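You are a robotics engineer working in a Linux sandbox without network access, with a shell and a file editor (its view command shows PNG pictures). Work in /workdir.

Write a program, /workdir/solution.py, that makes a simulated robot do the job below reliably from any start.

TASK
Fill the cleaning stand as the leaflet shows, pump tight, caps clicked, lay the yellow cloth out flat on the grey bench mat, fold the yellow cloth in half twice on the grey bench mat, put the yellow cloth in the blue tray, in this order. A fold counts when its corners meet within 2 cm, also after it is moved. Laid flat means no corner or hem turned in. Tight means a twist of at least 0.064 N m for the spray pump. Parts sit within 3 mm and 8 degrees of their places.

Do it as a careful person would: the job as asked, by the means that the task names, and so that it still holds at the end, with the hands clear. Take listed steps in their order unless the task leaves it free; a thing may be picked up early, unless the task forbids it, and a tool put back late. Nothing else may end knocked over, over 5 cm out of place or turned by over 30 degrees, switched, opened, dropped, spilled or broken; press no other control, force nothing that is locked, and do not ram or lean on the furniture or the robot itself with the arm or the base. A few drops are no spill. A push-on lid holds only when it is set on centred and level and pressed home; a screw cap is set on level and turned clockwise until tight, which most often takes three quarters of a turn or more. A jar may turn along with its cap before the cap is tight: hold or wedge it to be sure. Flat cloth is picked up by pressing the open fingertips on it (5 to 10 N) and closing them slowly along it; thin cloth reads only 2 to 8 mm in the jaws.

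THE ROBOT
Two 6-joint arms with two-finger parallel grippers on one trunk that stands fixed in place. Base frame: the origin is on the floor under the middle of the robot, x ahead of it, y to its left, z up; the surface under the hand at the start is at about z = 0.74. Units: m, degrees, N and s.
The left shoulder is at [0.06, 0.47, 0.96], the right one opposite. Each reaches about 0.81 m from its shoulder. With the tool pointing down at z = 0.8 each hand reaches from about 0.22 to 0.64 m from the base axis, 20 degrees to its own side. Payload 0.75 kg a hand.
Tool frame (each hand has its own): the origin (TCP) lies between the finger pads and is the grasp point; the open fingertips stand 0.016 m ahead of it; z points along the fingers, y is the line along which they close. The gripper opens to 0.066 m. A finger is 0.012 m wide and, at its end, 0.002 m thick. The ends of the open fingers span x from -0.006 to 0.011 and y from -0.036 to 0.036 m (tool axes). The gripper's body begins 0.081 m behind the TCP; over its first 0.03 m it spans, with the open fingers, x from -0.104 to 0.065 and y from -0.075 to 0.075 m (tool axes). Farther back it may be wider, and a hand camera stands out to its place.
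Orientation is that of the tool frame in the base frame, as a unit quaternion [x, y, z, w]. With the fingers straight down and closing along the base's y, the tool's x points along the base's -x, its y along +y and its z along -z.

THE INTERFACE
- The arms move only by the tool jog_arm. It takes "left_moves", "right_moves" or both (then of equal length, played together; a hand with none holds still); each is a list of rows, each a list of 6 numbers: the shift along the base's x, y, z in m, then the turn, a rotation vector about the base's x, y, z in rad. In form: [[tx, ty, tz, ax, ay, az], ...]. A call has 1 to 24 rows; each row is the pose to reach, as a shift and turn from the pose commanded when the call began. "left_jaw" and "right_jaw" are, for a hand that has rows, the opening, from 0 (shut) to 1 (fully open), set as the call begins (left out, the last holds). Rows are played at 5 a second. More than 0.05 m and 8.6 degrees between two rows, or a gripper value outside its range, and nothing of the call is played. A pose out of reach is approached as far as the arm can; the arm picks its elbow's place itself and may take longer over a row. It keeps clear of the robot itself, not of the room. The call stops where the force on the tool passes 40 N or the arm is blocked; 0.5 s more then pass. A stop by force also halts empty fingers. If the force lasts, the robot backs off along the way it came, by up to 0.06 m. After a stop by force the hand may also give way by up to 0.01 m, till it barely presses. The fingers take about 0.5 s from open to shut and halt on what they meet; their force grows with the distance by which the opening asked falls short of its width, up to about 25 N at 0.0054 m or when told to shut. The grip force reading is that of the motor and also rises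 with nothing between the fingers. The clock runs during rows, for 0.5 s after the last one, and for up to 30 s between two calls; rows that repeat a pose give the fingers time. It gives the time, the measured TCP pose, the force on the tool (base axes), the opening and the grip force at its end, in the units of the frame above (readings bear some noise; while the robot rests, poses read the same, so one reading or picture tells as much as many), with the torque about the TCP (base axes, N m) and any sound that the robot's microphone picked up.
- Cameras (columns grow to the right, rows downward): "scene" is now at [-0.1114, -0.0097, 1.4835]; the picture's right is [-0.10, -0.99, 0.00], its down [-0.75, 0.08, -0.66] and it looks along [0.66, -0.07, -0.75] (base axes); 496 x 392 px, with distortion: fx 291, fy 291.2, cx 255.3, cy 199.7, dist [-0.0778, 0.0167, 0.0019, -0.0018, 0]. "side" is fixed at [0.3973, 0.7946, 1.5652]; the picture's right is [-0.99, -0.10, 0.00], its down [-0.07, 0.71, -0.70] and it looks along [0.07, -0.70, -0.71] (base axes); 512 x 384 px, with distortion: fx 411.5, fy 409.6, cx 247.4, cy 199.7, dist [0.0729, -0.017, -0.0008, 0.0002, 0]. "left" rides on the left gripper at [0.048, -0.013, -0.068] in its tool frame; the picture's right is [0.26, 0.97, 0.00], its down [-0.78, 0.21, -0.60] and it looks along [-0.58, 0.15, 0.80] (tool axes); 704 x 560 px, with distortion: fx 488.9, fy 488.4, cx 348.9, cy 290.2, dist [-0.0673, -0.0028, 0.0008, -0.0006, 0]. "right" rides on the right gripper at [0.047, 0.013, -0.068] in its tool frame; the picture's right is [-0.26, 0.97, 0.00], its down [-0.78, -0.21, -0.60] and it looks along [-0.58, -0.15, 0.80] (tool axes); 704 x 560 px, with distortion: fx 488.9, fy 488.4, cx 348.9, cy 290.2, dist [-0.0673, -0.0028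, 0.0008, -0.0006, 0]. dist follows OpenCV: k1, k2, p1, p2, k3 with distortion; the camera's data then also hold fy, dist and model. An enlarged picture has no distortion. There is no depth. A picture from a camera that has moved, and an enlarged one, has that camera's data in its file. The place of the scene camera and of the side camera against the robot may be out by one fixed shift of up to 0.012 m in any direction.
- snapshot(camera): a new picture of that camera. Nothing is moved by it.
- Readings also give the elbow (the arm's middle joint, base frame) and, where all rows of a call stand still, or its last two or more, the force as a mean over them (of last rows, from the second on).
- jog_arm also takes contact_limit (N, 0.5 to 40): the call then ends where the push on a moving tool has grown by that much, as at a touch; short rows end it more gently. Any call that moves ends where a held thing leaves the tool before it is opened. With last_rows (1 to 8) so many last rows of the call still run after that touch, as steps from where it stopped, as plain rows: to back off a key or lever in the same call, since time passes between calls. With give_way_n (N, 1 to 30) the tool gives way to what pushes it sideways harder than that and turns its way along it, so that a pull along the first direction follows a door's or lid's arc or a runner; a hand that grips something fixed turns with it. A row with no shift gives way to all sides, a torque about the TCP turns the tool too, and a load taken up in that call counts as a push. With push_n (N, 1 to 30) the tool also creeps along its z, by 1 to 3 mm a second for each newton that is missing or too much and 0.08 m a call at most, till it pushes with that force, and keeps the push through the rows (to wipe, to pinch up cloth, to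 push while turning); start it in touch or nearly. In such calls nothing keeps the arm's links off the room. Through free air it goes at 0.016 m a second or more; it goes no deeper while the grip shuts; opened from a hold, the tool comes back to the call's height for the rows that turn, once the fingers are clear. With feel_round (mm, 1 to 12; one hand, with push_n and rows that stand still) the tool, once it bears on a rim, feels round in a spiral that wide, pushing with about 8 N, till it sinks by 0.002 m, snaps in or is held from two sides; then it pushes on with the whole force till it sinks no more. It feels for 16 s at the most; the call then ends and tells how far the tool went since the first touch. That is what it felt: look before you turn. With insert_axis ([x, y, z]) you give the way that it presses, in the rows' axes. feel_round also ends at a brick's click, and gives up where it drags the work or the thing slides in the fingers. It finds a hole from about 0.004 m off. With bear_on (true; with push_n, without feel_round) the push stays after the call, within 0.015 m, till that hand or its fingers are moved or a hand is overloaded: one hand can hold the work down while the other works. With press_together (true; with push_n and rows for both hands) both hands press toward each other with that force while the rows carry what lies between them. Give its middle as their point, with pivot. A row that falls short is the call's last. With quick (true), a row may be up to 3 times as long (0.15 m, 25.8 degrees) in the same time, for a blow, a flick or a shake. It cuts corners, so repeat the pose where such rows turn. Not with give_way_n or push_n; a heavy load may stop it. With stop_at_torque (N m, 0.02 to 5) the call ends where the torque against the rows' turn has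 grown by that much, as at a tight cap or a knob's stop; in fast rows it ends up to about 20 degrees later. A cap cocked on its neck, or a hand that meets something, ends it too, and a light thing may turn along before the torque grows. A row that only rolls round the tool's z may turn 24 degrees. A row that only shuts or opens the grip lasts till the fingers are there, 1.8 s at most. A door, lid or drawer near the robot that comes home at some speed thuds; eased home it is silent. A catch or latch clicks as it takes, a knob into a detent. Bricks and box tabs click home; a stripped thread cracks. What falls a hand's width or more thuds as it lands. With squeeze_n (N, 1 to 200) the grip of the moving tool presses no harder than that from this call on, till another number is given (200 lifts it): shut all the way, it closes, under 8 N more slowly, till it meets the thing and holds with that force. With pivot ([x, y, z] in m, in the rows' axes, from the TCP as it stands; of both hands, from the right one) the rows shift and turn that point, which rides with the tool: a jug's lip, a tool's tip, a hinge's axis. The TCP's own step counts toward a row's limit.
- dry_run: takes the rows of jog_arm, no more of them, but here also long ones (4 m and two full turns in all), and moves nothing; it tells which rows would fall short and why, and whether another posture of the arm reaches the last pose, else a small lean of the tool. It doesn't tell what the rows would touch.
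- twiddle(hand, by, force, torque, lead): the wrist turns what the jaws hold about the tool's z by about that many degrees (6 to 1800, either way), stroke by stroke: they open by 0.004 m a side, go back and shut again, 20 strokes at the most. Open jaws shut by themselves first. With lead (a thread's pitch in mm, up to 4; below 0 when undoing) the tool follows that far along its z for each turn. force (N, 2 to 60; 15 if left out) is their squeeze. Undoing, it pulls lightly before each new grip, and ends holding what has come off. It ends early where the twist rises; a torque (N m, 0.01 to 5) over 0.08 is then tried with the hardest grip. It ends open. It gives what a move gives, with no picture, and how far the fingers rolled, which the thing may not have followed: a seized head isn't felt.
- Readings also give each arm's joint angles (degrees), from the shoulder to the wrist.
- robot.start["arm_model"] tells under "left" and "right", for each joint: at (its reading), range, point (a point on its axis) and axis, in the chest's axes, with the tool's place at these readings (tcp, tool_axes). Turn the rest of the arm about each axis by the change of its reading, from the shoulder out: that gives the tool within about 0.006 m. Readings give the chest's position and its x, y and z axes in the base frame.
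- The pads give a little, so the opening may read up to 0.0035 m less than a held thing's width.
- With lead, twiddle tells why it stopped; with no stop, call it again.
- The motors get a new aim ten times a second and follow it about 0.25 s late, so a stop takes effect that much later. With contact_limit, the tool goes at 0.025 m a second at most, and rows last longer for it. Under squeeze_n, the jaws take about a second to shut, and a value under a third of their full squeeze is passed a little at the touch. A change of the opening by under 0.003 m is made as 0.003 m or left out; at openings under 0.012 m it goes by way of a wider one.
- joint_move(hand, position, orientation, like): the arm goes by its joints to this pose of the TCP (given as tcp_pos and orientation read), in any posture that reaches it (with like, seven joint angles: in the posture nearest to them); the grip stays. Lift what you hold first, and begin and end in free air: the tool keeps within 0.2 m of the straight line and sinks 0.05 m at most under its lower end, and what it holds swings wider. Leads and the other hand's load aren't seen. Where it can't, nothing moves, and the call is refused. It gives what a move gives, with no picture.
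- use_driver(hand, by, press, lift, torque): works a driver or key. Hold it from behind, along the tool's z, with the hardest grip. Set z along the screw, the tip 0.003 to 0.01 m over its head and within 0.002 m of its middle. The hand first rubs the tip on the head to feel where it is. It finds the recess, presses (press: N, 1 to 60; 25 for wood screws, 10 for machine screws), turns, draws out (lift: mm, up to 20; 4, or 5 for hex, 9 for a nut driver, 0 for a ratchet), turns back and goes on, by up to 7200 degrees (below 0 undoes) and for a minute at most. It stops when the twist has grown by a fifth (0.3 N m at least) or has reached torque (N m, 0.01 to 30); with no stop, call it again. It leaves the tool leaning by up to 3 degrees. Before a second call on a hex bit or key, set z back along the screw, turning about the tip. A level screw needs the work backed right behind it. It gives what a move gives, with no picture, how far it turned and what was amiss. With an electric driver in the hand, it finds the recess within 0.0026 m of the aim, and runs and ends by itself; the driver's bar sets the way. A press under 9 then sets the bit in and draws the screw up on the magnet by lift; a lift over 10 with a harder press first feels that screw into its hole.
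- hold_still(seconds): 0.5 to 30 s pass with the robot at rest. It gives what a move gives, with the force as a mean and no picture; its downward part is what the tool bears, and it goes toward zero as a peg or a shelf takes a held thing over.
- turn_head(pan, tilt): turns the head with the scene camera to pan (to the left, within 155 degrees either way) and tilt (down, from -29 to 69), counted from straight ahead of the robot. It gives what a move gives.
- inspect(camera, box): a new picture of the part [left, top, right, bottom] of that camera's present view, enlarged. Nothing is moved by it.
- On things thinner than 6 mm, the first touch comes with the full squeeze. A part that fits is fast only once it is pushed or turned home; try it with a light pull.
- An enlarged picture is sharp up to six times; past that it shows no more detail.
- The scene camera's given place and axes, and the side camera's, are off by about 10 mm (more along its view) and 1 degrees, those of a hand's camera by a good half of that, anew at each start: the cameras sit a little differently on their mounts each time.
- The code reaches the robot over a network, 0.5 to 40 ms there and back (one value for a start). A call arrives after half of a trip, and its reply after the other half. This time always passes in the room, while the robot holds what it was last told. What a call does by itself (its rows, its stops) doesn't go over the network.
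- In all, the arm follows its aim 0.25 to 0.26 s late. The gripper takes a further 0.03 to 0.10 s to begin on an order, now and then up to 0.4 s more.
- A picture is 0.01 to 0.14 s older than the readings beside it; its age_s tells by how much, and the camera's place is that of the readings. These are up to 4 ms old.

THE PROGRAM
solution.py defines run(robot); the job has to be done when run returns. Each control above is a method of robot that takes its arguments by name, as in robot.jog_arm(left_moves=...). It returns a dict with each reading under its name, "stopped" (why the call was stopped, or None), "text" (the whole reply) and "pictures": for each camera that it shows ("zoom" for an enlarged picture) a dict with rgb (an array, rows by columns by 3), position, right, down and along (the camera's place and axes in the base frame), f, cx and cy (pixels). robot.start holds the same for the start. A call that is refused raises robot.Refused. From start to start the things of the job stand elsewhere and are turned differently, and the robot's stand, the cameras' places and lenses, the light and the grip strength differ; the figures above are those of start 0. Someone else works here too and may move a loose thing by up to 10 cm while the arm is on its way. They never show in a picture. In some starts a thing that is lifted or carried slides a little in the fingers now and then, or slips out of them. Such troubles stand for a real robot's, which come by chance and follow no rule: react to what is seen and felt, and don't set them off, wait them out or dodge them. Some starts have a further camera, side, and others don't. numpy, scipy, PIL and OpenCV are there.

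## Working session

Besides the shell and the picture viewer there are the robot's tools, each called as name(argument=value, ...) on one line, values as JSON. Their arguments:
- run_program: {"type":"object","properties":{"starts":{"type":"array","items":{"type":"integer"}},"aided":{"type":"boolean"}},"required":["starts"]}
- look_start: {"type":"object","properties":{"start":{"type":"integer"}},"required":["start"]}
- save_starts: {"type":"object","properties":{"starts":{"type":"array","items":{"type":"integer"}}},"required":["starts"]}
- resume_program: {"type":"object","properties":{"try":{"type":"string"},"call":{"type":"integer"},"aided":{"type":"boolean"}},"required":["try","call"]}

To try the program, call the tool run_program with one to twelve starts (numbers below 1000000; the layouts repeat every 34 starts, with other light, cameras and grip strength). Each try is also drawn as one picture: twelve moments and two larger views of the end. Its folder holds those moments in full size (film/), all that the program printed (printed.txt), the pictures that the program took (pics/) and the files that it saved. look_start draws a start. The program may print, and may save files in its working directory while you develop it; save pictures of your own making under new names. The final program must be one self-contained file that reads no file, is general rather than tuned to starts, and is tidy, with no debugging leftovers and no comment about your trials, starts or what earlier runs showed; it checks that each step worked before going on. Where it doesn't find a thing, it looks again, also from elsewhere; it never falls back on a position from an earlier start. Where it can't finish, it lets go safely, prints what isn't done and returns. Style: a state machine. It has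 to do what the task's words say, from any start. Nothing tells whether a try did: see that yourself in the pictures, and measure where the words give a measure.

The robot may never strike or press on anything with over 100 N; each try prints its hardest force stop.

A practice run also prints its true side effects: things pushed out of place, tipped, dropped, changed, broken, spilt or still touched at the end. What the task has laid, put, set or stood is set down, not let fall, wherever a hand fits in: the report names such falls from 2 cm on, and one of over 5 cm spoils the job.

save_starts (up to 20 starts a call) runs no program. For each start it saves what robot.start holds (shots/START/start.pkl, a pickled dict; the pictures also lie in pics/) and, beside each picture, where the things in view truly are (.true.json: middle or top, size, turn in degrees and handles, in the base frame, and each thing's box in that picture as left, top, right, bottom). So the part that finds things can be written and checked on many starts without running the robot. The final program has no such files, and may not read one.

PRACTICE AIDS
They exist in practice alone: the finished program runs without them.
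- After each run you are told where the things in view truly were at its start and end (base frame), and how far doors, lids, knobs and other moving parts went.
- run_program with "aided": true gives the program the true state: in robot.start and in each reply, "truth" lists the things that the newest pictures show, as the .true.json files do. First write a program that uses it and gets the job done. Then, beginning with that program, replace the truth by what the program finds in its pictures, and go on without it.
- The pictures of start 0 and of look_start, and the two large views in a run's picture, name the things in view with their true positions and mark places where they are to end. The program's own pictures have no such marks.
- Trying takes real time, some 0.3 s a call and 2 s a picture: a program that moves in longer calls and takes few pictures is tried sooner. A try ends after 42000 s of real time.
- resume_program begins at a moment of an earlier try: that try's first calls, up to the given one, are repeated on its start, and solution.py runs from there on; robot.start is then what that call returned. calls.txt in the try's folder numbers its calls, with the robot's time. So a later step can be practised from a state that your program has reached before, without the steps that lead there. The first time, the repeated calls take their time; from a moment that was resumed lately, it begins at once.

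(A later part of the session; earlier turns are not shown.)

View /tmp/m.png

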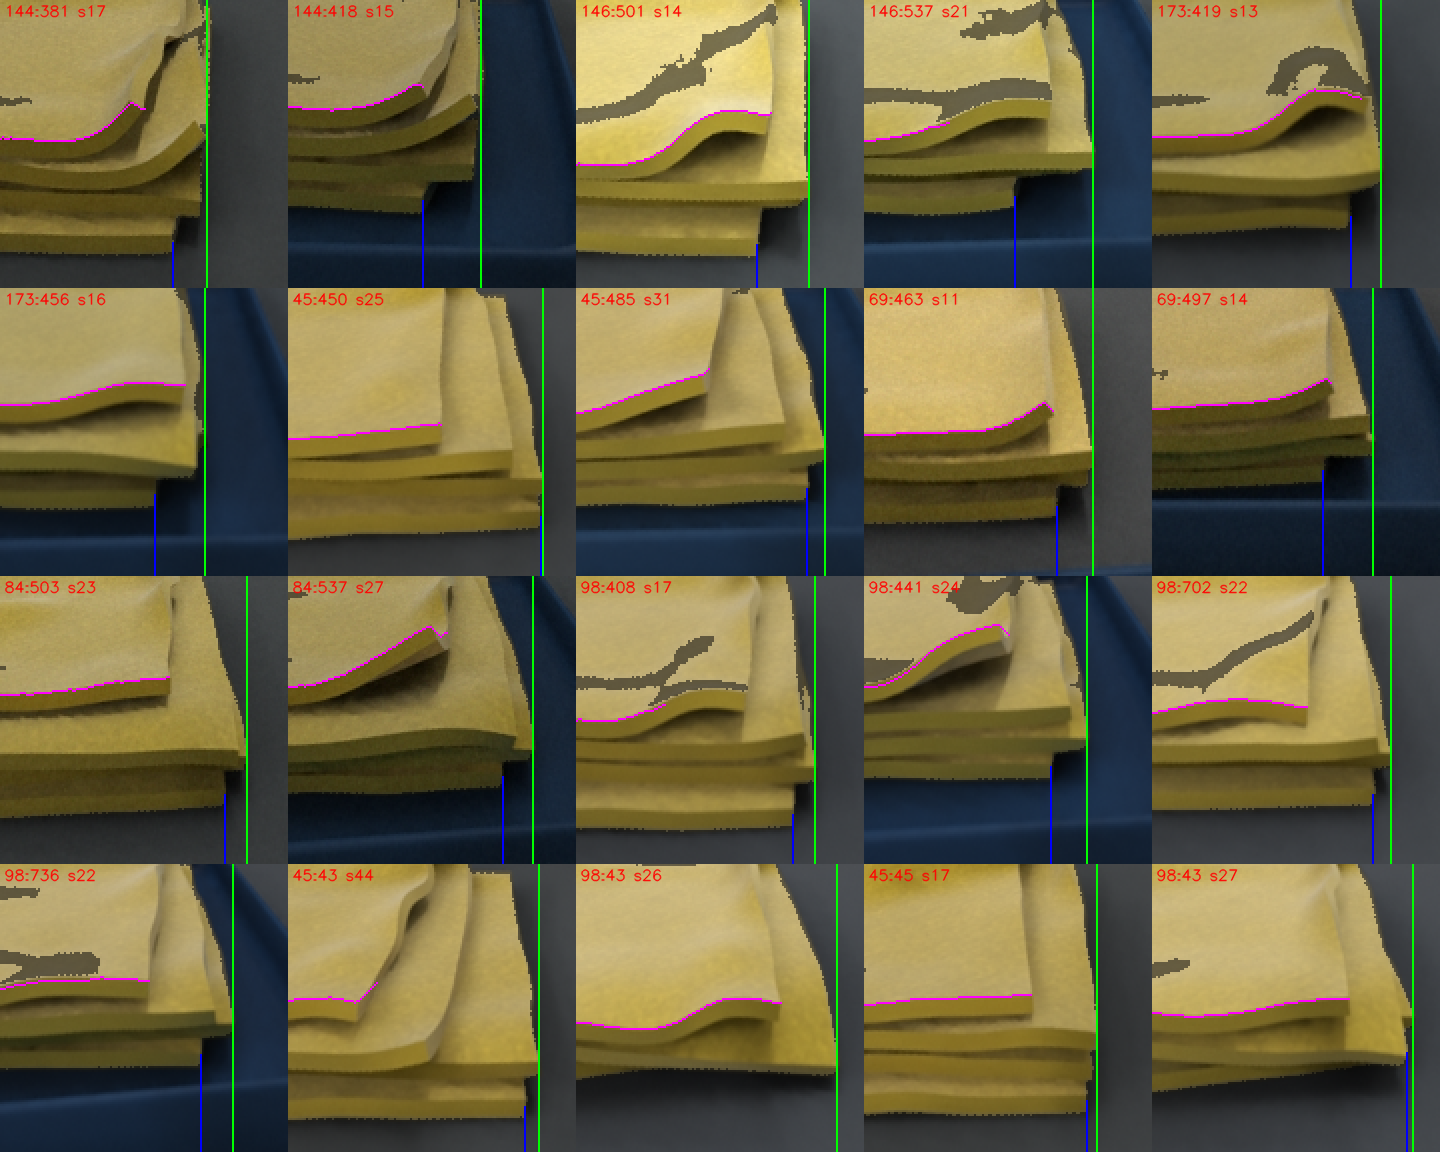

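```bash
cd /workdir/dev; cat > t_tmp.py <<'E'
import numpy as np
A=np.array([[147,1,0,-16,-19,47],[148,1,-3,-8,-12,47],[143,1,-3,-13,-16,46],[143,-1,-9,-8,-15,49],[150,0,-4,-17,-20,48],[147,0,-2,-15,-20,47],[143,-1,-1,-17,-19,43],[143,2,-2,-13,-16,48],[142,8,0,-10,-16,53],[140,7,2,2,-9,53],[140,8,-1,6,-3,54],[149,8,-8,-24,-25,52],[145,10,1,-1,-10,53],[145,7,-4,-12,-19,52],[148,7,-3,-11,-17,53],[151,8,-5,-16,-22,53],[143,6,1,-6,-14,47],[145,10,1,-13,-14,45],[145,8,-9,-18,-23,47]],float)
L,P,IT,OB,OT,F=A.T; np.set_printoptions(precision=2,suppress=True)
for nm,y in (('IT',IT),('OB',OB),('OT',OT),('mid',(IT+OB)/2)):
    for X in (np.c_[L*0+1,L-145],np.c_[L*0+1,L-145,P-F+44],np.c_[L*0+1,L-145,P-5,F-49]):
        c=np.linalg.lstsq(X,y,rcond=None)[0]; print(nm,c,'sd %.1f'%(y-X@c).std(),end=' | ')
    print('raw %.1f'%y.std())
E
python3 t_tmp.py; sed -n 100,205p ../parts/p40_arm.py; cat ../parts/p72_mover.py
```

```text
IT [-2.54 -0.42] sd 3.0 | IT [-2.43 -0.41  0.19] sd 2.9 | IT [-2.43 -0.4   0.2  -0.16] sd 2.9 | raw 3.2
OB [-10.9   -1.48] sd 5.5 | OB [-11.11  -1.51  -0.37] sd 5.3 | OB [-11.24  -1.47  -0.11   0.99] sd 4.6 | raw 7.1
OT [-16.15  -1.08] sd 3.9 | OT [-16.24  -1.09  -0.15] sd 3.9 | OT [-16.29  -1.07  -0.04   0.42] sd 3.7 | raw 5.1
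mid [-6.72 -0.95] sd 3.6 | mid [-6.77 -0.96 -0.09] sd 3.6 | mid [-6.84 -0.94  0.04  0.41] sd 3.3 | raw 4.6
    def call(self, control, **arguments):
        try:
            reply = getattr(self.robot, control)(**arguments)
        except self.robot.Refused as refusal:
            raise Trouble(f"{control} was refused: {refusal}") from refusal
        for arm in self.arms.values():
            if arm.hand + "_tcp_pos" in reply:
                arm.read(reply)
        self.heard += reply["text"]
        return reply

    def anchor(self, hand, pose):
        """Go there by the joints, through free air; afterwards the commanded pose is known."""
        arm = self.arms[hand]
        aim = arm.aims_along([pose])[-1]
        commanded = forward(hand, aim)
        self.call("joint_move", hand=hand, position=commanded.p.tolist(), like=readings_of(hand, aim).tolist(),
                  orientation=Rotation.from_matrix(commanded.R).as_quat().tolist())
        arm.aim, arm.anchored = aim, True

    def play(self, aims, jaws=None, **options):
        """Send joint aims, a list for each hand, as rows; returns why the robot stopped, if it did."""
        rows = {hand: [self.arms[hand].aim] for hand in aims}
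        for k in range(max(len(own) for own in aims.values())):
            for parts in itertools.count(1):
                legs = {hand: np.linspace(rows[hand][-1], own[min(k, len(own) - 1)], parts + 1) for hand, own in aims.items()}
                if all(fits_rows(hand, leg) for hand, leg in legs.items()):
                    break
            for hand, leg in legs.items():
                rows[hand] += list(leg[1:])
        pending = {hand: own[1:] for hand, own in rows.items()}
        stopped = None
        while any(pending.values()) and not stopped:
            arguments = dict(options)
            for hand in aims:
                arm, batch = self.arms[hand], pending[hand][:MOST_ROWS]
                start = forward(hand, arm.aim)
                arguments[hand + "_moves"] = [start.offset_to(forward(hand, aim)).tolist() for aim in batch]
                if jaws and hand in jaws:
                    arguments[hand + "_jaw"] = float(np.clip(jaws[hand] / JAW_SPAN, 0, 1))
                arm.aim, pending[hand] = batch[-1], pending[hand][MOST_ROWS:]
            reply = self.call("jog_arm", **arguments)
            stopped = reply["stopped"] or ("a pose was out of reach" if "out of reach" in reply["text"] else None)
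        if stopped:
            for hand in aims:
                self.lose_anchor(hand)
        return stopped

    def lose_anchor(self, hand):
        """The robot has changed the arm's aim by itself, to about the one that keeps the arm where it is."""
        arm = self.arms[hand]
        arm.aim, arm.anchored = arm.resting(), False

    def follow(self, paths, jaws=None, **options):
        """Lead the hands through lists of true poses."""
        stopped = self.play({hand: self.arms[hand].aims_along(path) for hand, path in paths.items()}, jaws, **options)
        if stopped:
            raise Trouble("the move was stopped: " + stopped)

    def move(self, hand, pose, step=0.04, jaw=None, **options):
        self.move_both({hand: pose}, step, None if jaw is None else {hand: jaw}, **options)

    def move_both(self, poses, step=0.04, jaws=None, **options):
        self.follow({hand: straight(hand, self.arms[hand].pose, pose, step) for hand, pose in poses.items()}, jaws, **options)

    def grip(self, jaws, rows=1, **options):
        """Stand still while the fingers go to these openings."""
        self.play({hand: [self.arms[hand].aim] * rows for hand in jaws}, jaws, **options)

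    def view(self, camera, around=None, margin=0.0):
        """A new picture, or the part of it around some points, enlarged, with a margin in metres."""
        if around is None:
            picture = self.lens[camera] = self.call("snapshot", camera=camera)["pictures"][camera]
        else:
            whole, points = self.placed(camera, self.lens[camera]), np.reshape(around, (-1, 3))
            pixels = whole.project(points)
            half = np.ptp(pixels, axis=0) / 2 + margin / whole.pixel_size(points.mean(0))
            half = whole.size * np.clip((half / whole.size).max(), 1 / 12, 0.5)
            middle = np.clip((pixels.min(0) + pixels.max(0)) / 2, half, whole.size - half)
            box = np.rint(np.r_[middle - half, middle + half]).astype(int).tolist()
            picture = self.call("inspect", camera=camera, box=box)["pictures"]["zoom"]
        view = self.placed(camera, picture)
        view.postures = {hand: (arm.q, arm.width) for hand, arm in self.arms.items()}
        self.hide_arms(view)
        return view

    def placed(self, camera, picture):
        basis = given_pose(picture) if camera == "scene" else self.arms[camera].q
        return View(picture, camera, basis, self.calibration.camera_pose(camera, basis))

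    def hide_arms(self, view):
        pieces = []
        for hand, (q, width) in view.postures.items():
            pieces += arm_pieces(hand, q + self.calibration.offsets(hand), width)[:6 if hand == view.camera else None]
        hide_pieces(view, [piece - UP * self.calibration.rise for piece in pieces])


def looking_at(hand, place, yaw, target):
    """The tool pose at this place whose camera has the target between and above the fingers."""
    pose = Pose(place, tool_down(yaw))
    for _ in range(3):
        camera = pose * CAMERA_MOUNT[hand]
        pose.R = turn_between(camera.R @ unit([0, -0.08, 1]), unit(target - camera.p)) @ pose.R
    return pose


class Mover:
    """Takes the hands through free air."""

    def __init__(self, bench):
        self.bench, self.cell, self.planner = bench, bench.cell, Planner(bench)

    def travel(self, goals, width=None, load=None):
        """Go to a pose for each hand, on a clear route; load is the grip on a part that comes along."""
        arms, paths = self.cell.arms, {}
        for hand, goal in goals.items():
            legs = self.planner.route(hand, arms[hand].pose, goal, max(arms[hand].width, width or 0), load)
            paths[hand] = [pose for leg in legs for pose in leg + leg[-1:]][:-1]
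        self.cell.follow(paths, None if width is None else dict.fromkeys(goals, width))
        for hand, goal in goals.items():
            if length(arms[hand].pose.p - goal.p) > 0.009:
                self.cell.anchor(hand, goal)
            if length(arms[hand].pose.p - goal.p) > 0.014:
                raise Trouble(f"the {hand} hand falls short")

    def park(self, hands=HANDS):
        away = {hand: PARKED[hand] for hand in hands if length(self.cell.arms[hand].pose.p - PARKED[hand].p) > 0.03}
        if away:
            self.travel(away)

    def withdraw(self, hand):
        """Open the fingers and take the hand up and away, from wherever it has come to a stop."""
        arm = self.cell.arms[hand]
        if length(arm.pose.p - PARKED[hand].p) > 0.03:
            if arm.width < 0.055:
                self.cell.grip({hand: arm.width + 0.012}, 2, squeeze_n=200)
            back = arm.pose * HOVER
            rise = UP * max(0, TABLE + 0.15 - arm.pose.p[2])
            high = pulled_in(hand, back.shifted(rise + 0.03 * unit(at_height(PARKED[hand].p - back.p, 0))))
            self.cell.play({hand: arm.aims_along(straight(hand, arm.pose, back, 0.012) + straight(hand, back, high, 0.025))})
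            self.cell.anchor(hand, high)
            try:
                self.park([hand])
            except Trouble:
                self.cell.anchor(hand, PARKED[hand])
```

```bash
cd /workdir/dev; cat > /tmp/edit1.py <<'E'
import sys; sys.path.insert(0,'/workdir/dev')
from ed import *
# pump
sub('p75','THREAD_TURNS, THREAD_TRAVEL, BOTTLE_PLAY = 740 * DEG, 0.0035, 0.006\n',
 'THREAD_TURNS, BOTTLE_PLAY = 740 * DEG, 0.006\nTHREAD_TRAVEL = 0.0008, 0.007  # how far down the pump looks when its thread has caught, and when it is surely home\n')
cut('p75','    def screwed_down(self):',None,'''    def screwed_share(self):
        """How much of the thread the pump has gone down by its looks; turns that do not show so are not counted."""
        seat = self.bench.seat("spray pump")
        self.check_mount("spray pump", seat)
        share = ramp(seat.p[2] - self.bench.things["spray pump"].pose.p[2], *THREAD_TRAVEL)
        self.turned = min(self.turned, THREAD_TURNS * share)
        return share
''')
cut('p90','    def tighten(self):','    def click(self):','''    def tighten(self):
        """The pump is tight when it sticks and looks to be down; if it looks a little high, it has to stick once more."""
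        fitter = self.fitter
        stuck, share = fitter.tighten(), fitter.screwed_share()
        note("  screwed", stuck, share)
        probe("mounted", self.name)
        if stuck and share > (0.45 if self.tries["stick", self.name] else 0.8):
            self.fastened.add(self.name)
        elif stuck:
            self.tries["stick", self.name], fitter.stuck = share > 0.45, 1.0
        return self.choose

''')
# pinch
sub('p85','PINCH_STEP = {1: 0.003, 2: 0.013, 4: 0.015}','PINCH_STEP = {1: 0.003, 2: 0.0105, 4: 0.015}')
cut('p85','class Pinch:','        self.tool, self.yaw, self.pinned','''class Pinch:
    """A hold on a hem: one fingertip starts a gap outside it, the other one a bite inside.

    With a gap below zero both start on the cloth, and take its top layer alone.
    """

    def __init__(self, hem, inward, bite, layers=1, gap=0.008):
        self.inward, self.layers, self.opening, self.step = inward, layers, bite + gap, PINCH_STEP[layers] * (gap > 0)
        self.spot = at_height(hem + inward * (bite - self.opening / 2), TABLE + 0.005 * layers * (gap < 0))
''')
sub('p85','"""The tool with its open fingertips on the table, the outer one lower by the cloth\'s thickness."""','"""The tool with its open fingertips down, the outer one lower by the cloth\'s thickness."""')
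sub('p85','at_height(self.spot - R @ FINGERTIP, TABLE + fingertip_drop(R, self.opening))','at_height(self.spot - R @ FINGERTIP, self.spot[2] + fingertip_drop(R, self.opening))')
cut('p85','    def plan_drag(self','    def plan_hang(','''    def plan_drag(self, hand, place, corner, stuck):
        """One hand draws a corner to the near left of the work place; a stuck cloth is hung up on the way."""
        if stuck:
            return self.plan_trail(hand, place, Pinch(corner.place, corner.inward, self.chance.uniform(0.02, 0.03)), 15)
        goal, pinches = place + TRAIL[-1], {hand: Pinch(corner.place, corner.inward, 0.044)}
        turning = np.clip(wrap(bearing(corner.place - goal) - bearing(corner.inward)), -70 * DEG, 70 * DEG)
        cost, spot = self.plan_pinches(pinches, 90, {hand: (goal, turning)}), pinches[hand].spot
        rise = 0.03 + 0.12 * ramp(unit(goal - spot) @ corner.inward, 0, 0.7)
        return cost, pinches, [self.posed(pinches, {hand: spot + (goal - spot) * share + UP * z}, turning * share)
                               for share, z in ((0.2, rise), (0.6, rise), (1, 0))]

    def plan_trail(self, hand, place, pinch, most_skew):
        """One hand hangs the cloth up by this pinch, turns it across the trail, and lays it down along that."""
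        turning = wrap(2 * (bearing(TRAIL[1] - TRAIL[-1]) - bearing(pinch.inward)) + np.pi) / 2
        cost = self.plan_pinches({hand: pinch}, most_skew, {hand: (place + TRAIL[-1], turning)})
        risen = at_height(pinch.spot + (place + TRAIL[0] - pinch.spot) * 0.2, TABLE + 0.3)
        return cost, {hand: pinch}, [self.posed({hand: pinch}, {hand: tip}, turning * share)
                                     for tip, share in zip([risen, *(place + TRAIL)], (0, 0.5, 1, 1, 1))]

''')
sub('p85','''                spots = [(ahead, HANGING + 0.03)] + laying_line(ahead, min(BITE, ahead - 0.28), HANGING)
''','''                end = min(BITE, np.clip(NEAREST_HEM + BITE - place[0], ahead - 0.28, ahead - 0.262))
                spots = [(ahead, HANGING + 0.03)] + laying_line(ahead, end, HANGING)
''')
sub('p85','HANGING, HALF_HEM = CLOTH_SIDE - BITE, 0.13\n','HANGING, HALF_HEM = CLOTH_SIDE - BITE, 0.13\nNEAREST_HEM = PLATFORM_EDGE[0] + 0.085  # nearer to the robot than this, the hands cannot take a hem square\n')
sub('p85','return max(self.bench.mat_point(0.008, 0)[0], PLATFORM_EDGE[0] + 0.085)','return max(self.bench.mat_point(0.008, 0)[0], NEAREST_HEM)')
cut('p85','FOLD_PINCH = {','def folding_way','''FOLD_PINCH = {1: (BITE, BESIDE, 0.008), 2: (0.048, 0.024, 0.005)}
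LEVEL_RUN = {1: 0.028, 2: 0.005}  # the held side comes down at 45 degrees, and is drawn level for this last stretch
HIGHEST_HOLD, FLAP_LEAN, TWO_LAYERS = 0.145, 10 * DEG, 0.0052
# How far each hand aims past the lying corner: along the held side, and in the way of the fold. The second fold takes more
# length from the outer layer than from the inner one, so the first one leaves the upper layer a little ahead.
AIM_PAST = {1: {"left": (0.0075, -0.001), "right": (0.0105, 0.0075)}, 2: dict.fromkeys(HANDS, (0.004, 0.009))}
STACK_LENGTH, STACK_BITE = 0.141, 0.052


''')
cut('p85','        for x, y, skew in itertools.product({near','    def half_lay','''        for x, y, skew in itertools.product({near, max(near, 0.28), max(near, 0.295)}, np.arange(-0.2, 0.01, 0.01),
                                            np.arange(-24, 1, 6) * DEG):
            ahead, left = heading(skew) * CLOTH_SIDE, heading(skew + np.pi / 2) * CLOTH_SIDE / 2
            corner = np.array([x + left[0] / 2, y, TABLE]) - left / 2
            covered = patch(corner - 0.1 * left, ahead, 1.4 * left)
            if tray.distance(covered + UP * 0.01).min() > 0.003:
                cost = self.crowding(covered) + 4 * abs(y + 0.08) + 0.8 * abs(skew) - 20 * x
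                places.append((cost, corner + np.array([left, 0 * left, ahead, ahead + left])))
        return [quad for _, quad in sorted(places, key=lambda place: place[0])]

''')
sub('p85','''        line = ((-0.045, HANGING + 0.045), (-0.045, HANGING + 0.002), (-0.017, HANGING - 0.01), (0.045, HANGING - 0.04),
                (0.15, 0.118))
''','''        line = (0, HANGING + 0.045), (0, HANGING + 0.002), (0.028, HANGING - 0.01), (0.09, HANGING - 0.04), (0.19, 0.12)
''')
sub('p85','''                self.plan_second_fold(strip - AHEAD * 0.01)
''','''                for astray in (-AHEAD * 0.008, (AHEAD - LEFT) * 0.01):
                    self.plan_second_fold(strip + astray)
''')
sub('p85','self.short_of(pinches, ends + AHEAD * 0.005, 0, 0)','self.short_of(pinches, ends + AHEAD * 0.005 - LEFT * 0.01, 0, 0)')
sub('p85','half, above = (spots[0] - spots[1]) / 2, ends.mean(0) - np.cross(UP, along) * 0.045','half, above = (spots[0] - spots[1]) / 2, ends.mean(0)')
cut('p85','        landed, lifted = (self.posed(','    def sight_corner(','''        landed, lifted = (self.posed(pinches, {hand: pinch.spot + shift + ahead * x + UP * z for hand, pinch in pinches.items()},
                                     lean=lean) for x, z, lean in ((0.135, 0.02, FLAP_LEAN), (0, 0.17, -FLAP_LEAN)))
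        return pinches, [lifted], quad[[3, 2]] + shift - ahead * 0.105

''')
sub('p85','square_corners(outlines, corners, inwards, reach, 0.04)','square_corners(outlines, corners, inwards, reach, 0.01 + 0.03 * layers)')
cut('p85','        tips = {hand: at_height(end + along * (pinch.beside + LEAD','        turning = wrap(bearing(np.cross(UP, along))','''        axes = np.array([along, folding_way(ends, layers)])
        tips = {hand: at_height(end + np.add(AIM_PAST[layers][hand], [pinch.beside, -pinch.flap - back]) @ axes,
                                TABLE + min(height, HIGHEST_HOLD))
                for (hand, pinch), end in zip(pinches.items(), ends)}
''')
cut('p85','    def land_strip(','    def fold(self, quad','''    def land_strip(self, pinches, ends, width):
        """Draw the held end over the lying half, and again and farther while that half is too long; returns its ends.

        Only the right end has corners. Under the held end, the right hand's camera alone can tell where they are.
        """
        way = pinches["right"].inward
        left = np.cross(UP, way)

        def sighted(reach, *cameras):
            return self.sight_corners(ends[1:], [unit(left - way)], reach, 2, cameras)[0] - ends[1]

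        ends, farther = np.array([ends[1] + left * width, ends[1]]), 0.0
        for reach, cameras, backs in ((0.07, ["scene", "right"], [0.11]), (0.02, ["right"], [0.08, 0.05, 0.028]),
                                      (0.03, ["right"], [0.012, 0])):
            ends = ends + sighted(reach, *cameras)
            self.draw_over(pinches, ends, *backs)
        for _ in range(2):
            end = ends[1] + way * (sighted(0.02, "right") @ way)
            view = self.cell.view("scene", [end, end + left * 0.07 - way * STACK_LENGTH], 0.06)
            lying = Outline(view, 4).length_from(end, -way, left)
            short = min(1.3 * (lying - STACK_LENGTH), 0.016) if lying else (end - ends[1]) @ way - farther
            note("  lying", lying, short * 1e3)
            probe("lying", [*end, lying or 0])
            if short < 0.004:
                break
            farther += short
            self.draw_over(pinches, ends + way * farther, 0.04, 0.012, 0, drag=farther)
        return ends

''')
cut('p85','    def open_corner(self','    def move_stack','''    def open_corner(self, quad):
        """The corner of the folded cloth at which its four corners lie."""
        return quad[(quad @ sum(self.open_sides)).argmax()]

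    def side_view(self, corner, outward):
        """A picture of a corner from outside and a little above, by the right hand's camera; None if it cannot get there."""
        for rise, skew in itertools.product(np.array([33, 45]) * DEG, sorted(np.arange(-60, 61, 15) * DEG, key=abs)):
            place = corner + (outward * np.cos(rise) + UP * np.sin(rise)) * 0.085
            pose = looking_at("right", place, bearing(-outward) + skew, corner)
            if within_reach("right", pose, 20 * DEG) and self.bench.arm_room("right", pose, JAW_SPAN, ["cloth"]) > 0.008:
                self.travel({"right": pose}, JAW_SPAN)
                return self.cell.view("right")
        return None

    def corner_gap(self, outline):
        """How far the corners of the folded cloth are from meeting, at the worst that can be seen."""
        quad, gaps = outline.quad(), [0.0]
        ends = sorted(quad[np.argsort(quad @ self.open_sides[0])[2:]], key=lambda end: -end @ self.open_sides[1])
        for corner, other in itertools.islice(itertools.permutations(ends), 4 // outline.layers):
            way = unit(corner - other)
            view = self.side_view(corner, np.cross(UP, way) * np.sign(np.cross(UP, way) @ self.open_sides[0]))
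            if view:
                gaps.append(hem_gap(view, corner, way, outline.layers))
                probe("inspected", [*corner, *way, outline.layers, gaps[-1]])
        note("  gaps", np.array(gaps) * 1e3)
        return max(gaps)

    def unfold(self, outline):
        """Lift the folded cloth by a corner of its top layer, so that it falls open, and lay it down at the work place."""
        quad = outline.quad()
        corner = self.open_corner(quad)
        pinch = Pinch(corner, unit(quad.mean(0) - corner), 0.068, outline.layers, -0.026)
        _, pinches, waypoints = self.plan_trail("right", self.work_place(), pinch, 90)
        self.peek(pinches)
        self.take(pinches)
        self.sweep(waypoints[:1], 0.02)
        self.sweep(waypoints[1:])
        self.let_go(-AHEAD)

''')
sub('p80','''    def height_on_ray(self''','''    def length_from(self, corner, way, aside):
        """How far from a corner the opposite edge lies, a little to that side; or None."""
        run, off = (self.points - corner) @ way, (self.points - corner) @ aside
        on_edge = self.shown & (self.normals @ way > 0.7) & (np.abs(off - 0.035) < 0.025) & (run > 0.1)
        return np.median(run[on_edge]) if on_edge.sum() >= 3 else None

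    def height_on_ray(self''')
sub('p80','''def sides_of(quad):''','''def hem_gap(view, corner, way, layers):
    """How far apart the layers' corners lie, by a picture from the side; way leads along the hems to that corner.

    Each hem shows as a dark band that ends at its corner. A top layer that lies to one side makes the pile look too high
    or too low.
    """
    step = 0.0005
    run, rise = np.arange(-0.052, 0.025, step), np.arange(-0.012, 0.06, step)
    pixels = view.project(at_height(corner, TABLE) + run[:, None, None] * way + rise[:, None] * UP)
    cloth, light = view.pick(cloth_mask(view), pixels), sample(tones(view)[..., 2], pixels)
    edges = ndimage.uniform_filter1d((np.roll(light, -2, 1) - np.roll(light, 2, 1)) * np.roll(cloth, 2, 1), 3, 0)
    start = view.shows(pixels)[:, rise < 0.035].all(1).argmax()
    top = follow_edge(edges[start:, 2:-2], np.sum(rise < 0.045))
    if not top:
        return np.inf
    foot = np.where(cloth.any(1), cloth.argmax(1), len(rise))
    lowest_end = start + np.argmax(foot[start + 4:] - foot[start:-4] > 5) + 3
    farthest = np.flatnonzero(cloth[:, :max(top[-1], foot[start] + 40)].any(1))[-1]
    along = (farthest - min(start + len(top), lowest_end)) * step + 0.001
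    pile = (min(top) + 2 - foot[max(lowest_end - 16, start)]) * step
    note("  hems", (farthest - start - len(top)) * step * 1e3, (farthest - lowest_end) * step * 1e3, pile * 1e3)
    return np.hypot(along, 2 * max(abs(pile - layers * LAYER_RISE) - 0.004, 0))


def follow_edge(edges, highest):
    """The heights, column by column, of the highest edge that begins in the first columns, as far as it stays strong."""
    first = edges[:6, :highest].mean(0)
    peaks = np.flatnonzero((first > 0.13) & (first == ndimage.maximum_filter1d(first, 7)))
    heights, strengths = list(peaks[-1:]), list(first[peaks[-1:]])
    for column in edges[1:] if heights else []:
        height = np.clip(heights[-1], 1, len(column) - 2)
        height += column[height - 1:height + 2].argmax() - 1
        if column[height] < max(0.06, 0.4 * np.median(strengths[-20:])):
            break
        heights.append(height)
        strengths.append(column[height])
    while len(heights) > 1 and heights[-1] < heights[-2]:
        heights.pop()
    return heights


def sides_of(quad):''')
sub('p90','"fold": 14, "stow": 5, "recover": 40}','"fold": 24, "unfold": 7, "stow": 10,\n              "recover": 60}\nWIDEST_GAP = 0.02  # between corners that are to meet')
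sub('p90','"spread": 50','"spread": 70')
cut('p90','        self.cloth_done = folds + 1\n','    def spread(self):','''        self.cloth_done = max(folds, 1)
        return self.check_corners if folds else self.fold

    def check_corners(self):
        """A fold counts if its corners meet, at first with a margin for what the picture misses; else it is made anew."""
        folds = self.outline.layers // 2
        gap = self.folder.corner_gap(self.outline)
        if gap > WIDEST_GAP - 0.0025 * ramp(self.tries["unfold", None], 5, 1) * (folds - 1) and self.may_try("unfold"):
            return self.unfold
        in_tray = np.abs(self.bench.things["tray"].pose.local(self.outline.points)[:, :2]).max() < 0.107
        self.cloth_done, self.corners_meet = folds + 1 + (folds == 2 and in_tray), gap < WIDEST_GAP
        return (self.fold, self.stow, self.finish)[self.cloth_done - 2]

    def unfold(self):
        self.cloth_done = self.folds_made = 0
        self.folder.best_area, self.folder.last_held = 0.0, []
        self.folder.unfold(self.outline)
        return self.judge_cloth

''')
sub('p90','''        folder, quad = self.folder, self.outline.quad()
        try:''','''        if not self.may_try("fold"):
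            return self.finish
        folder, quad = self.folder, self.outline.quad()
        try:''')
sub('p90','''    def stow(self):
''','''    def stow(self):
        if not self.may_try("stow"):
            return self.finish
''')
sub('p90','''        self.cloth_done = max(folds, 1)
''','''        self.cloth_done, self.outline = max(folds, 1), Outline(self.outline.view, 2 ** folds)
''')
sub('p90','self.searches, self.folds_made, self.cloth_done = 0, 0, 0','self.searches, self.folds_made, self.cloth_done, self.corners_meet = 0, 0, 0, True')
sub('p90','left += CLOTH_STEPS[self.cloth_done:]','left += CLOTH_STEPS[self.cloth_done:] + ["make the cloth\'s corners meet"] * (not self.corners_meet)')
E
python3 /tmp/edit1.py && python3 -c "import build; build.load()" && grep -n "PLATFORM_EDGE *=" ../parts/*; grep -n "def ramp" -A3 ../parts/p60_see.py; sed -n '/def judge_cloth/,/def let_go_safely/p' ../parts/p90_job.py
```

```text
../parts/p20_body.py:7:PLATFORM_EDGE = np.array([0.178, 0.862])  # x and z of the upper front edge of the robot's body
18:def ramp(values, low, high):
19-    return np.clip((values - low) / (high - low), 0, 1)
20-
21-
    def judge_cloth(self):
        """Look how far the cloth has got; only folds that were made from the flat count."""
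        self.outline = self.folder.look(2 ** self.folds_made)
        probe("judge")
        folds = folds_shown(self.outline)
        overhangs = not cell_values(self.bench.mat, self.outline.points + AHEAD * 0.012).all()
        if folds is None or folds > self.folds_made or folds == 0 and overhangs and self.tries["spread", None] < 10:
            self.cloth_done = self.folds_made = 0
            return self.spread if self.may_try("spread") else self.finish
        self.cloth_done, self.outline = max(folds, 1), Outline(self.outline.view, 2 ** folds)
        return self.check_corners if folds else self.fold

    def check_corners(self):
        """A fold counts if its corners meet, at first with a margin for what the picture misses; else it is made anew."""
        folds = self.outline.layers // 2
        gap = self.folder.corner_gap(self.outline)
        if gap > WIDEST_GAP - 0.0025 * ramp(self.tries["unfold", None], 5, 1) * (folds - 1) and self.may_try("unfold"):
            return self.unfold
        in_tray = np.abs(self.bench.things["tray"].pose.local(self.outline.points)[:, :2]).max() < 0.107
        self.cloth_done, self.corners_meet = folds + 1 + (folds == 2 and in_tray), gap < WIDEST_GAP
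        return (self.fold, self.stow, self.finish)[self.cloth_done - 2]

    def unfold(self):
        self.cloth_done = self.folds_made = 0
        self.folder.best_area, self.folder.last_held = 0.0, []
        self.folder.unfold(self.outline)
        return self.judge_cloth

    def spread(self):
        if self.bench.things["tray"].distance(self.outline.points).min() < 0.02:
            self.bench.find_again("tray")
        self.folder.open_up(self.outline, boldness=min(0.1 * (self.tries["spread", None] - 1), 0.6))
        return self.judge_cloth

    def fold(self):
        """Make the next fold; a cloth that lies where it cannot be folded is laid out anew."""
        if not self.may_try("fold"):
            return self.finish
        folder, quad = self.folder, self.outline.quad()
        try:
            plan = (folder.plan_first_fold if self.cloth_done == 1 else folder.plan_second_fold)(quad)
        except Trouble as trouble:
            note("  no plan", trouble)
            return self.spread
        self.folds_made = self.cloth_done
        folder.fold(quad, *plan)
        return self.judge_cloth

    def stow(self):
        if not self.may_try("stow"):
            return self.finish
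        self.bench.find_again("tray")
        self.folder.move_stack(self.outline, self.bench.things["tray"].pose)
        return self.judge_cloth

    def let_go_safely(self):
```

```bash
cd /workdir/dev; cat > /tmp/edit2.py <<'E'
import sys; sys.path.insert(0,'/workdir/dev')
from ed import *
cut('p90','        self.outline = self.folder.look(','    def check_corners','''        outline = self.folder.look(2 ** self.folds_made)
        probe("judge")
        folds = folds_shown(outline)
        overhangs = not cell_values(self.bench.mat, outline.points + AHEAD * 0.012).all()
        if folds is None or folds > self.folds_made or folds == 0 and overhangs and self.tries["spread", None] < 10:
            self.cloth_done, self.folds_made, self.outline = 0, 0, Outline(outline.view)
            return self.spread if self.may_try("spread") else self.finish
        self.cloth_done, self.folds_made, self.outline = max(folds, 1), folds, Outline(outline.view, 2 ** folds)
        return self.check_corners if folds else self.fold

''')
sub('p90','''        folds = self.outline.layers // 2
        gap = self.folder.corner_gap(self.outline)
''','''        folds, gap = self.folds_made, self.folder.corner_gap(self.outline)
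''')
sub('p90','''        self.cloth_done = self.folds_made = 0
        self.folder.best_area, self.folder.last_held = 0.0, []
''','')
sub('p90','''            note("  no plan", trouble)
            return self.spread
''','''            note("  no plan", trouble)
            return self.unfold if self.folds_made and self.may_try("unfold") else self.spread
''')
E
python3 /tmp/edit2.py
cat > t_vf2.py <<'E'
from t_vf import *
np.set_printoptions(precision=1,suppress=True,linewidth=240)
ims=[];lab=[];E=[];last=[]
sol.note=lambda *a:last.append(np.array(a[1:]))
for s in samples(sys.argv[1:]):
    v,c=s['view'],s['corner']
    if 'way' in s: way,n=s['way'],s['layers']
    else: way,n=rot_z(45*DEG)@unit(c-s['quad'].mean(0)),4
    side=np.cross(UP,way); side*=np.sign(side@(v.pose.p-c)); del last[:]
    g=hem_gap(v,c,way,n)*1e3; C=s['C']; C=C[np.argsort(length((C-c)[:,:2]))[:n]]; C=C[np.argsort(C[:,2])]
    U,V=np.meshgrid(np.arange(-55,25,0.25),np.arange(50,-10,-0.25)); im=sample(bgr(v),v.project(at_height(c,TABLE)+U[...,None]*way*MM+V[...,None]*UP*MM))
    ims.append(im); lab.append('%s s%.0f g%.0f'%(s['name'],spread(C),g)); a=C@way*1e3; E.append(g-spread(C))
    print(s['name'],n,'gap %.1f true %.1f'%(g,spread(C)),'O,B,pile',last and last[0],'true',a.max()-a[[-1,0]],'lat',(C-C[0])@side*1e3)
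print(np.median(E),np.std(E))
cv2.imwrite('/tmp/m.png',mont(ims,5,288,lab))
E
python3 - <<'E'
s=open('/workdir/dev/t_vf.py').read()
s=s.replace("""                    if e['tag']!='inspected' or not e['data'][1]: continue
                    R=R or Run(d.split('/')[-1]); n=int(e['data'][1]); v=masked(R,n)
""","""                    if e['tag']!='inspected' or not e['data'][1]: continue
                    R=R or Run(d.split('/')[-1]); new=len(e['data'])>5; n=e['n'] if new else int(e['data'][1]); v=masked(R,n)
""").replace("""C=C[np.argsort(C[:,2])]))
""","""C=C[np.argsort(C[:,2])]))
                    if new: S[-1].update(corner=e['data'][:3],way=e['data'][3:6],layers=int(e['data'][6]))
""")
open('/workdir/dev/t_vf.py','w').write(s)
E
python3 t_vf2.py 028 031 032 033 034; sed -i 's/e\[0\]+v\*0.075/e[0]+v*0.075/' t_cplan.py; (python3 t_cplan.py $(seq 0 16) > /tmp/c1.txt & python3 t_cplan.py $(seq 17 33) > /tmp/c2.txt; wait); cat /tmp/c1.txt /tmp/c2.txt | sed 's/ pl .*|f1/ |f1/' | cut -c1-200; grep -c nodrag /tmp/c1.txt /tmp/c2.txt
```

```text
144:381 4 gap 16.1 true 16.8 O,B,pile [15.   8.5 28. ] true [15.9  7.3] lat [  0.   -4.7  -8.7 -10.3]
144:418 4 gap 15.5 true 14.8 O,B,pile [14.5 14.5 25. ] true [13.1 13.3] lat [ 0.  -3.5 -6.5 -5. ]
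146:501 4 gap 14.0 true 13.9 O,B,pile [ 9.  13.  22.5] true [10.4 12.9] lat [ 0.  -8.  -2.1 -6.2]
146:537 4 gap 20.8 true 21.1 O,B,pile [10.  19.5 17.5] true [11.  21.1] lat [ 0.  -8.7  1.2  0.6]
173:419 4 gap 8.5 true 13.2 O,B,pile [ 2.5  7.5 22.5] true [3.6 8.4] lat [ 0.  -6.1  3.  -9.7]
173:456 4 gap 13.5 true 15.8 O,B,pile [ 4.5 12.5 25.5] true [ 5.9 12.7] lat [ 0.  -9.4  4.7 -7.2]
45:450 4 gap 26.5 true 25.0 O,B,pile [25.5  0.5 22.5] true [24.9  0.6] lat [ 0.  -3.1 -1.1 -1. ]
45:485 4 gap 29.5 true 31.0 O,B,pile [28.5  4.5 22. ] true [31.   4.9] lat [ 0.  -3.1 -1.8 -1.3]
69:463 4 gap 12.5 true 11.4 O,B,pile [11.5  9.  21. ] true [11.2 10. ] lat [ 0.  -4.6  0.3 -1.9]
69:497 4 gap 13.6 true 14.1 O,B,pile [11.  12.5 18.5] true [12. 14.] lat [ 0. -2.  1.  2.]
84:503 4 gap 20.1 true 22.8 O,B,pile [19.   5.5 28. ] true [20.2  6. ] lat [  0.   -5.4   1.3 -13.2]
84:537 4 gap 22.0 true 27.3 O,B,pile [21.   7.5 25. ] true [25.1  8. ] lat [  0.   -0.7   1.7 -11.5]
98:408 4 gap 17.5 true 17.5 O,B,pile [16.5  5.5 26.5] true [17.4  6.2] lat [ 0.  -5.9 -7.5 -7.5]
98:441 4 gap 22.5 true 23.5 O,B,pile [21.5  9.  23.5] true [23.3  9.8] lat [ 0.  -2.8 -3.4 -6. ]
98:702 4 gap 21.5 true 22.0 O,B,pile [20.5  4.5 23. ] true [21.9  5.3] lat [ 0.  -5.8  1.8 -3.8]
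98:736 4 gap 21.5 true 22.2 O,B,pile [20.5  8.  20. ] true [21.5  8.8] lat [ 0.  -2.1  3.5  3.6]
45:43 4 gap 41.1 true 44.0 O,B,pile [40.   3.5 28.5] true [44.  3.] lat [ 0.  -3.   4.2 -3.7]
98:43 4 gap 21.9 true 25.6 O,B,pile [13.5  0.  11. ] true [14.7 11.9] lat [ 0.  13.4 -7.2 16.3]
45:45 4 gap 17.0 true 16.6 O,B,pile [16.   2.5 27. ] true [16.   2.4] lat [ 0.  -2.3 -3.5 -7.7]
98:43 4 gap 22.6 true 27.3 O,B,pile [15.5  1.5 11.5] true [18.9  3.6] lat [ 0.  12.  -5.3 14.3]
-0.6934284658105891 1.9719889269670063
 0 0.49 -0.33 |f1 x0.316 -90/4 -90/4 y-0.08 th0 max 46 48 rel 20,15 |f2 -96/32 -85/27 g60 9,9 9,9 9,9|stow 7.5s
 1 0.45 -0.28 |f1 x0.295 -90/4 -90/4 y-0.05 th0 max 38 48 rel 14,16 |f2 -95/27 -84/32 g55 9,9 9,9 9,9|stow 8.6s
 2 0.45 -0.43 |f1 x0.295 -90/4 -90/4 y-0.13 th0 max 57 32 rel 28,8 |f2 -96/32 -85/27 g60 9,9 9,9 9,9|stow 4.8s
 3 0.45 -0.38 |f1 x0.295 -90/4 -90/4 y-0.08 th0 max 42 40 rel 20,12 |f2 -95/27 -84/32 g55 9,9 9,9 9,9|stow 6.2s
 4 0.45 -0.38 |f1 x0.295 -90/4 -90/4 y-0.08 th0 max 42 40 rel 20,12 |f2 -95/27 -84/32 g55 9,9 9,9 9,9|stow 6.6s
 5 0.45 -0.33 |f1 x0.295 -90/4 -90/4 y-0.12 th0 max 53 31 rel 30,8 |f2 -96/32 -85/27 g60 9,9 9,9 9,9|stow 5.5s
 6 0.40 -0.33 |f1 x0.280 -90/4 -90/4 y-0.09 th0 max 45 36 rel 20,10 |f2 -95/27 -84/32 g55 9,9 9,9 9,9|stow 6.6s
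 7 0.45 -0.43 |f1 x0.295 -90/4 -90/4 y-0.11 th0 max 49 36 rel 27,15 |f2 -96/32 -85/27 g60 9,9 9,9 9,9|stow 6.1s
 8 0.40 -0.43 pl 0.263 +0.290 |nohang cloth is out lay 0.30 49 away 0.24 26 away 0.27 46 L2 !the right hand cannot hold the cloth where it has to 5.1s
 9 0.45 -0.38 |f1 x0.295 -90/4 -90/4 y-0.08 th0 max 42 40 rel 20,12 |f2 -95/27 -84/32 g55 9,9 9,9 9,9|stow 7.2s
10 0.45 -0.48 |f1 x0.280 -90/4 -90/4 y-0.16 th0 max 60 24 rel 41,14 |f2 -96/32 -85/27 g60 9,9 9,9 5,9|stow 4.7s
11 0.45 -0.48 |f1 x0.295 -90/4 -90/4 y-0.16 th0 max 65 28 rel 42,6 |f2 -96/32 -85/27 g60 9,9 9,9 5,9|stow 4.4s
12 0.45 -0.28 |f1 x0.295 -90/4 -90/4 y-0.05 th0 max 38 48 rel 14,16 |f2 -95/27 -84/32 g55 9,9 9,9 9,9|stow 7.8s
13 0.45 -0.38 |f1 x0.295 -90/4 -90/4 y-0.08 th0 max 42 40 rel 20,12 |f2 -95/27 -84/32 g55 9,9 9,9 9,9|stow 7.2s
14 0.45 -0.38 |f1 x0.295 -90/4 -90/4 y-0.08 th0 max 42 40 rel 20,12 |f2 -95/27 -84/32 g55 9,9 9,9 9,9|stow 6.9s
15 0.45 -0.38 |f1 x0.295 -90/4 -90/4 y-0.08 th0 max 42 40 rel 20,12 |f2 -95/27 -84/32 g55 9,9 9,9 9,9|stow 7.3s
16 0.49 -0.38 |f1 x0.316 -90/4 -90/4 y-0.08 th0 max 46 48 rel 20,15 |f2 -96/32 -85/27 g60 9,9 9,9 9,9|stow 7.3s
17 0.45 -0.38 |f1 x0.295 -90/4 -90/4 y-0.08 th0 max 42 40 rel 20,12 |f2 -95/27 -84/32 g55 9,9 9,9 9,9|stow 7.2s
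18 0.40 -0.43 |f1 x0.295 -90/4 -90/4 y-0.12 th-24 max 53 27 rel 30,12 |f2 62/23 -93/32 g58 9,16 1,16 -13,16|stow 6.3s
19 0.45 -0.38 |f1 x0.295 -90/4 -90/4 y-0.08 th0 max 42 40 rel 20,12 |f2 -95/27 -84/32 g55 9,9 9,9 9,9|stow 6.6s
20 0.45 -0.38 |f1 x0.295 -90/4 -90/4 y-0.08 th0 max 42 40 rel 20,12 |f2 -95/27 -84/32 g55 9,9 9,9 9,9|stow 5.9s
21 0.45 -0.28 |f1 x0.295 -90/4 -90/4 y-0.05 th0 max 38 48 rel 14,16 |f2 -95/27 -84/32 g55 9,9 9,9 9,9|stow 7.8s
22 0.45 -0.48 |f1 x0.295 -90/4 -90/4 y-0.16 th0 max 65 28 rel 42,13 |f2 -96/32 -85/27 g60 9,9 9,9 5,9|stow 4.6s
23 0.45 -0.28 |f1 x0.295 -90/4 -90/4 y-0.05 th0 max 38 48 rel 14,16 |f2 -95/27 -84/32 g55 9,9 9,9 9,9|stow 8.2s
24 0.49 -0.33 |f1 x0.316 -90/4 -90/4 y-0.08 th0 max 46 48 rel 20,15 |f2 -96/32 -85/27 g60 9,9 9,9 9,9|stow 7.3s
25 0.45 -0.53 |f1 x0.280 -91/11 -90/4 y-0.17 th-6 max 65 21 rel 46,14 |f2 -102/32 -91/27 g60 9,9 5,9 -5,9|stow 14.4s
26 0.45 -0.38 |f1 x0.295 -90/4 -90/4 y-0.08 th0 max 42 40 rel 20,12 |f2 -95/27 -84/32 g55 9,9 9,9 9,9|stow 6.5s
27 0.45 -0.33 |f1 x0.295 -90/4 -90/4 y-0.08 th0 max 42 40 rel 20,12 |f2 -95/27 -84/32 g55 9,9 9,9 9,9|stow 6.9s
28 0.45 -0.38 |f1 x0.268 -90/4 -90/4 y-0.08 th0 max 41 36 rel 17,9 |f2 -95/27 -84/32 g55 9,9 9,9 9,9|stow 5.4s
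29 0.44 -0.48 |f1 x0.295 -90/4 -90/4 y-0.16 th0 max 65 28 rel 42,13 |f2 -96/32 -85/27 g60 9,9 9,9 5,9|stow 4.7s
30 0.49 -0.38 |f1 x0.316 -90/4 -90/4 y-0.08 th0 max 46 48 rel 20,15 |f2 -96/32 -85/27 g60 9,9 9,9 9,9|stow 6.8s
31 0.44 -0.38 |f1 x0.295 -90/4 -90/4 y-0.08 th0 max 42 40 rel 20,12 |f2 -95/27 -84/32 g55 9,9 9,9 9,9|stow 7.5s
32 0.49 -0.38 |f1 x0.316 -90/4 -90/4 y-0.08 th0 max 46 48 rel 20,15 |f2 -96/32 -85/27 g60 9,9 9,9 9,9|stow 6.9s
33 0.45 -0.28 |f1 x0.295 -90/4 -90/4 y-0.05 th0 max 38 48 rel 14,16 |f2 -95/27 -84/32 g55 9,9 9,9 9,9|stow 7.7s
/tmp/c1.txt:0
/tmp/c2.txt:0
```

```bash
cd /workdir/dev; cat > t_tmp.py <<'E'
from t_plan import *
np.set_printoptions(precision=3,suppress=True,linewidth=200)
sol.note=lambda *a:None
class FakeCell:
    class calibration:
        joints_for=staticmethod(inverse)
for s in (8,18,25,6,28,10):
    b,tr=layout(s); b.cell=FakeCell
    for n in MOUNTS: b.things[n].pose=seat_of(n,b.things[MOUNTS[n][0]])
    F=Folder(b); pl=F.work_place(); X,Y=AHEAD,LEFT; q=np.array([pl+Y*0.15,pl-Y*0.15,pl-Y*0.15+X*0.3,pl+Y*0.15+X*0.3])
    t0=time.process_time(); p,w,e=F.plan_first_fold(q); t0=time.process_time()-t0; u=unit(e[1]-e[0]); v=np.cross(UP,u)
    P=patch(e[0],u*0.3,v*0.19)
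    print(s,'%.1fs'%t0,e[:,:2].ravel(),{n:round(float(t.distance(P+UP*0.01).min()),3) for n,t in b.things.items() if t.distance(P+UP*0.01).min()<0.06})
    out=''
    for dx,dy in ((0,0),(.012,0),(-.012,0),(0,.015),(0,-.015),(.012,-.015),(.012,.015)):
        try:
            for bk in (0.125,0.08,0.028,0): F.short_of(p,e+[dx,dy,0],bk,0)
            out+=' ok'
        except Trouble as t: out+=' %s@%.3f'%(str(t)[4:9],bk)
    print('   ',out)
E
python3 t_tmp.py
```

```text
8 2.4s [ 0.295 -0.185  0.595 -0.185] {'stand': 0.04, 'leaflet': 0.003, 'dust blower': 0.049}
     right@0.028 right@0.080 ok right@0.028 right@0.028 right@0.080 right@0.080
18 2.2s [ 0.295 -0.189  0.569 -0.311] {'tray': 0.033, 'leaflet': 0.021}
     ok ok ok ok ok ok ok
25 11.3s [ 0.28  -0.245  0.578 -0.276] {'stand': 0.024, 'leaflet': 0.028, 'dust blower': 0.035}
     ok ok ok ok ok left @0.000 ok
6 2.4s [ 0.28  -0.165  0.58  -0.165] {'leaflet': 0.019}
     ok ok ok ok ok ok ok
28 1.8s [ 0.268 -0.155  0.568 -0.155] {'stand': 0.06, 'leaflet': 0.023}
     ok ok ok ok ok ok ok
10 1.4s [ 0.28  -0.235  0.58  -0.235] {'stand': 0.04, 'leaflet': 0.026, 'dust blower': 0.049}
     ok ok ok ok ok ok ok
```

```bash
cd /workdir/dev; cat > /tmp/edit3.py <<'E'
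import sys; sys.path.insert(0,'/workdir/dev')
from ed import *
cut('p85','    def half_lay(','    def plan_second_fold(','''    def half_lay(self, pinches, ends, turning):
        """The way on which the cloth is hung up, turned, and laid down sideways to its middle from these ends on."""
        spots = np.array([pinch.spot for pinch in pinches.values()])
        half, start, left = (spots[0] - spots[1]) / 2, spots.mean(0), np.cross(UP, unit(ends[1] - ends[0]))
        hung = start + AHEAD * 0.11
        stations = [(start + AHEAD * 0.04, 0.13, 0), (hung, HANGING + 0.03, 0)]
        stations += [(hung + (ends.mean(0) - hung) * share, HANGING + 0.045, share) for share in (1 / 3, 2 / 3, 1)]
        stations += [(ends.mean(0) + left * back, z, 1)
                     for back, z in ((0, HANGING + 0.002), (0.028, HANGING - 0.01), (0.09, HANGING - 0.04), (0.19, 0.12))]
        return [self.posed(pinches, {hand: at_height(middle + rot_z(turning * share) @ half * SIDE[hand] * 0.99, TABLE + z)
                                     for hand in HANDS}, turning * share) for middle, z, share in stations]

    def plan_first_fold(self, quad):
        """Pinches on the near hem, the way on which the far half is then laid down sideways, and where it ends.

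        The strip never lands just where it is meant to, so a place is sought that can be missed by a little.
        """
        strips, pinches_for = self.strip_places()[:60], {}
        for misses, strip in itertools.product((STRIP_MISSES, STRIP_MISSES[:1] * 0), strips):
            ends = strip[1:3]
            turning = round(wrap(bearing(ends[1] - ends[0]) - bearing(quad[1] - quad[0])), 3)
            if turning not in pinches_for:
                pinches_for[turning] = self.near_pinches(quad, 1, {hand: (end, turning) for hand, end in zip(HANDS, ends)})
            pinches = pinches_for[turning]
            with suppress(Trouble):
                for miss, back in itertools.product(misses, (0, 0.06, 0.125)):
                    self.short_of(pinches, ends + miss, back, 0)
                waypoints = self.half_lay(pinches, ends, turning)
                for miss in misses[:2]:
                    self.plan_second_fold(strip + miss)
                return pinches, waypoints, ends
        raise Trouble("there is no room to fold the cloth")

''')
sub('p85','STACK_LENGTH, STACK_BITE = 0.141, 0.052\n','STRIP_MISSES = np.array([[10, -12, 0], [-8, 0, 0], [10, 12, 0]]) * MM\nSTACK_LENGTH, STACK_BITE = 0.141, 0.052\n')
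E
python3 /tmp/edit3.py; python3 t_tmp.py
```

```text
8 2.1s [ 0.263 -0.185  0.563 -0.185] {'stand': 0.04, 'leaflet': 0.014, 'dust blower': 0.049}
     ok ok ok ok ok ok ok
18 2.2s [ 0.295 -0.189  0.569 -0.311] {'tray': 0.033, 'leaflet': 0.021}
     ok ok ok ok ok ok ok
25 1.8s [ 0.28  -0.245  0.578 -0.276] {'stand': 0.024, 'leaflet': 0.028, 'dust blower': 0.035}
     ok ok ok ok ok left @0.000 ok
6 2.4s [ 0.28  -0.165  0.58  -0.165] {'leaflet': 0.019}
     ok ok ok ok ok ok ok
28 1.8s [ 0.268 -0.155  0.568 -0.155] {'stand': 0.06, 'leaflet': 0.023}
     ok ok ok ok ok ok ok
10 1.5s [ 0.28  -0.235  0.58  -0.235] {'stand': 0.04, 'leaflet': 0.026, 'dust blower': 0.049}
     ok ok ok ok ok ok ok
```

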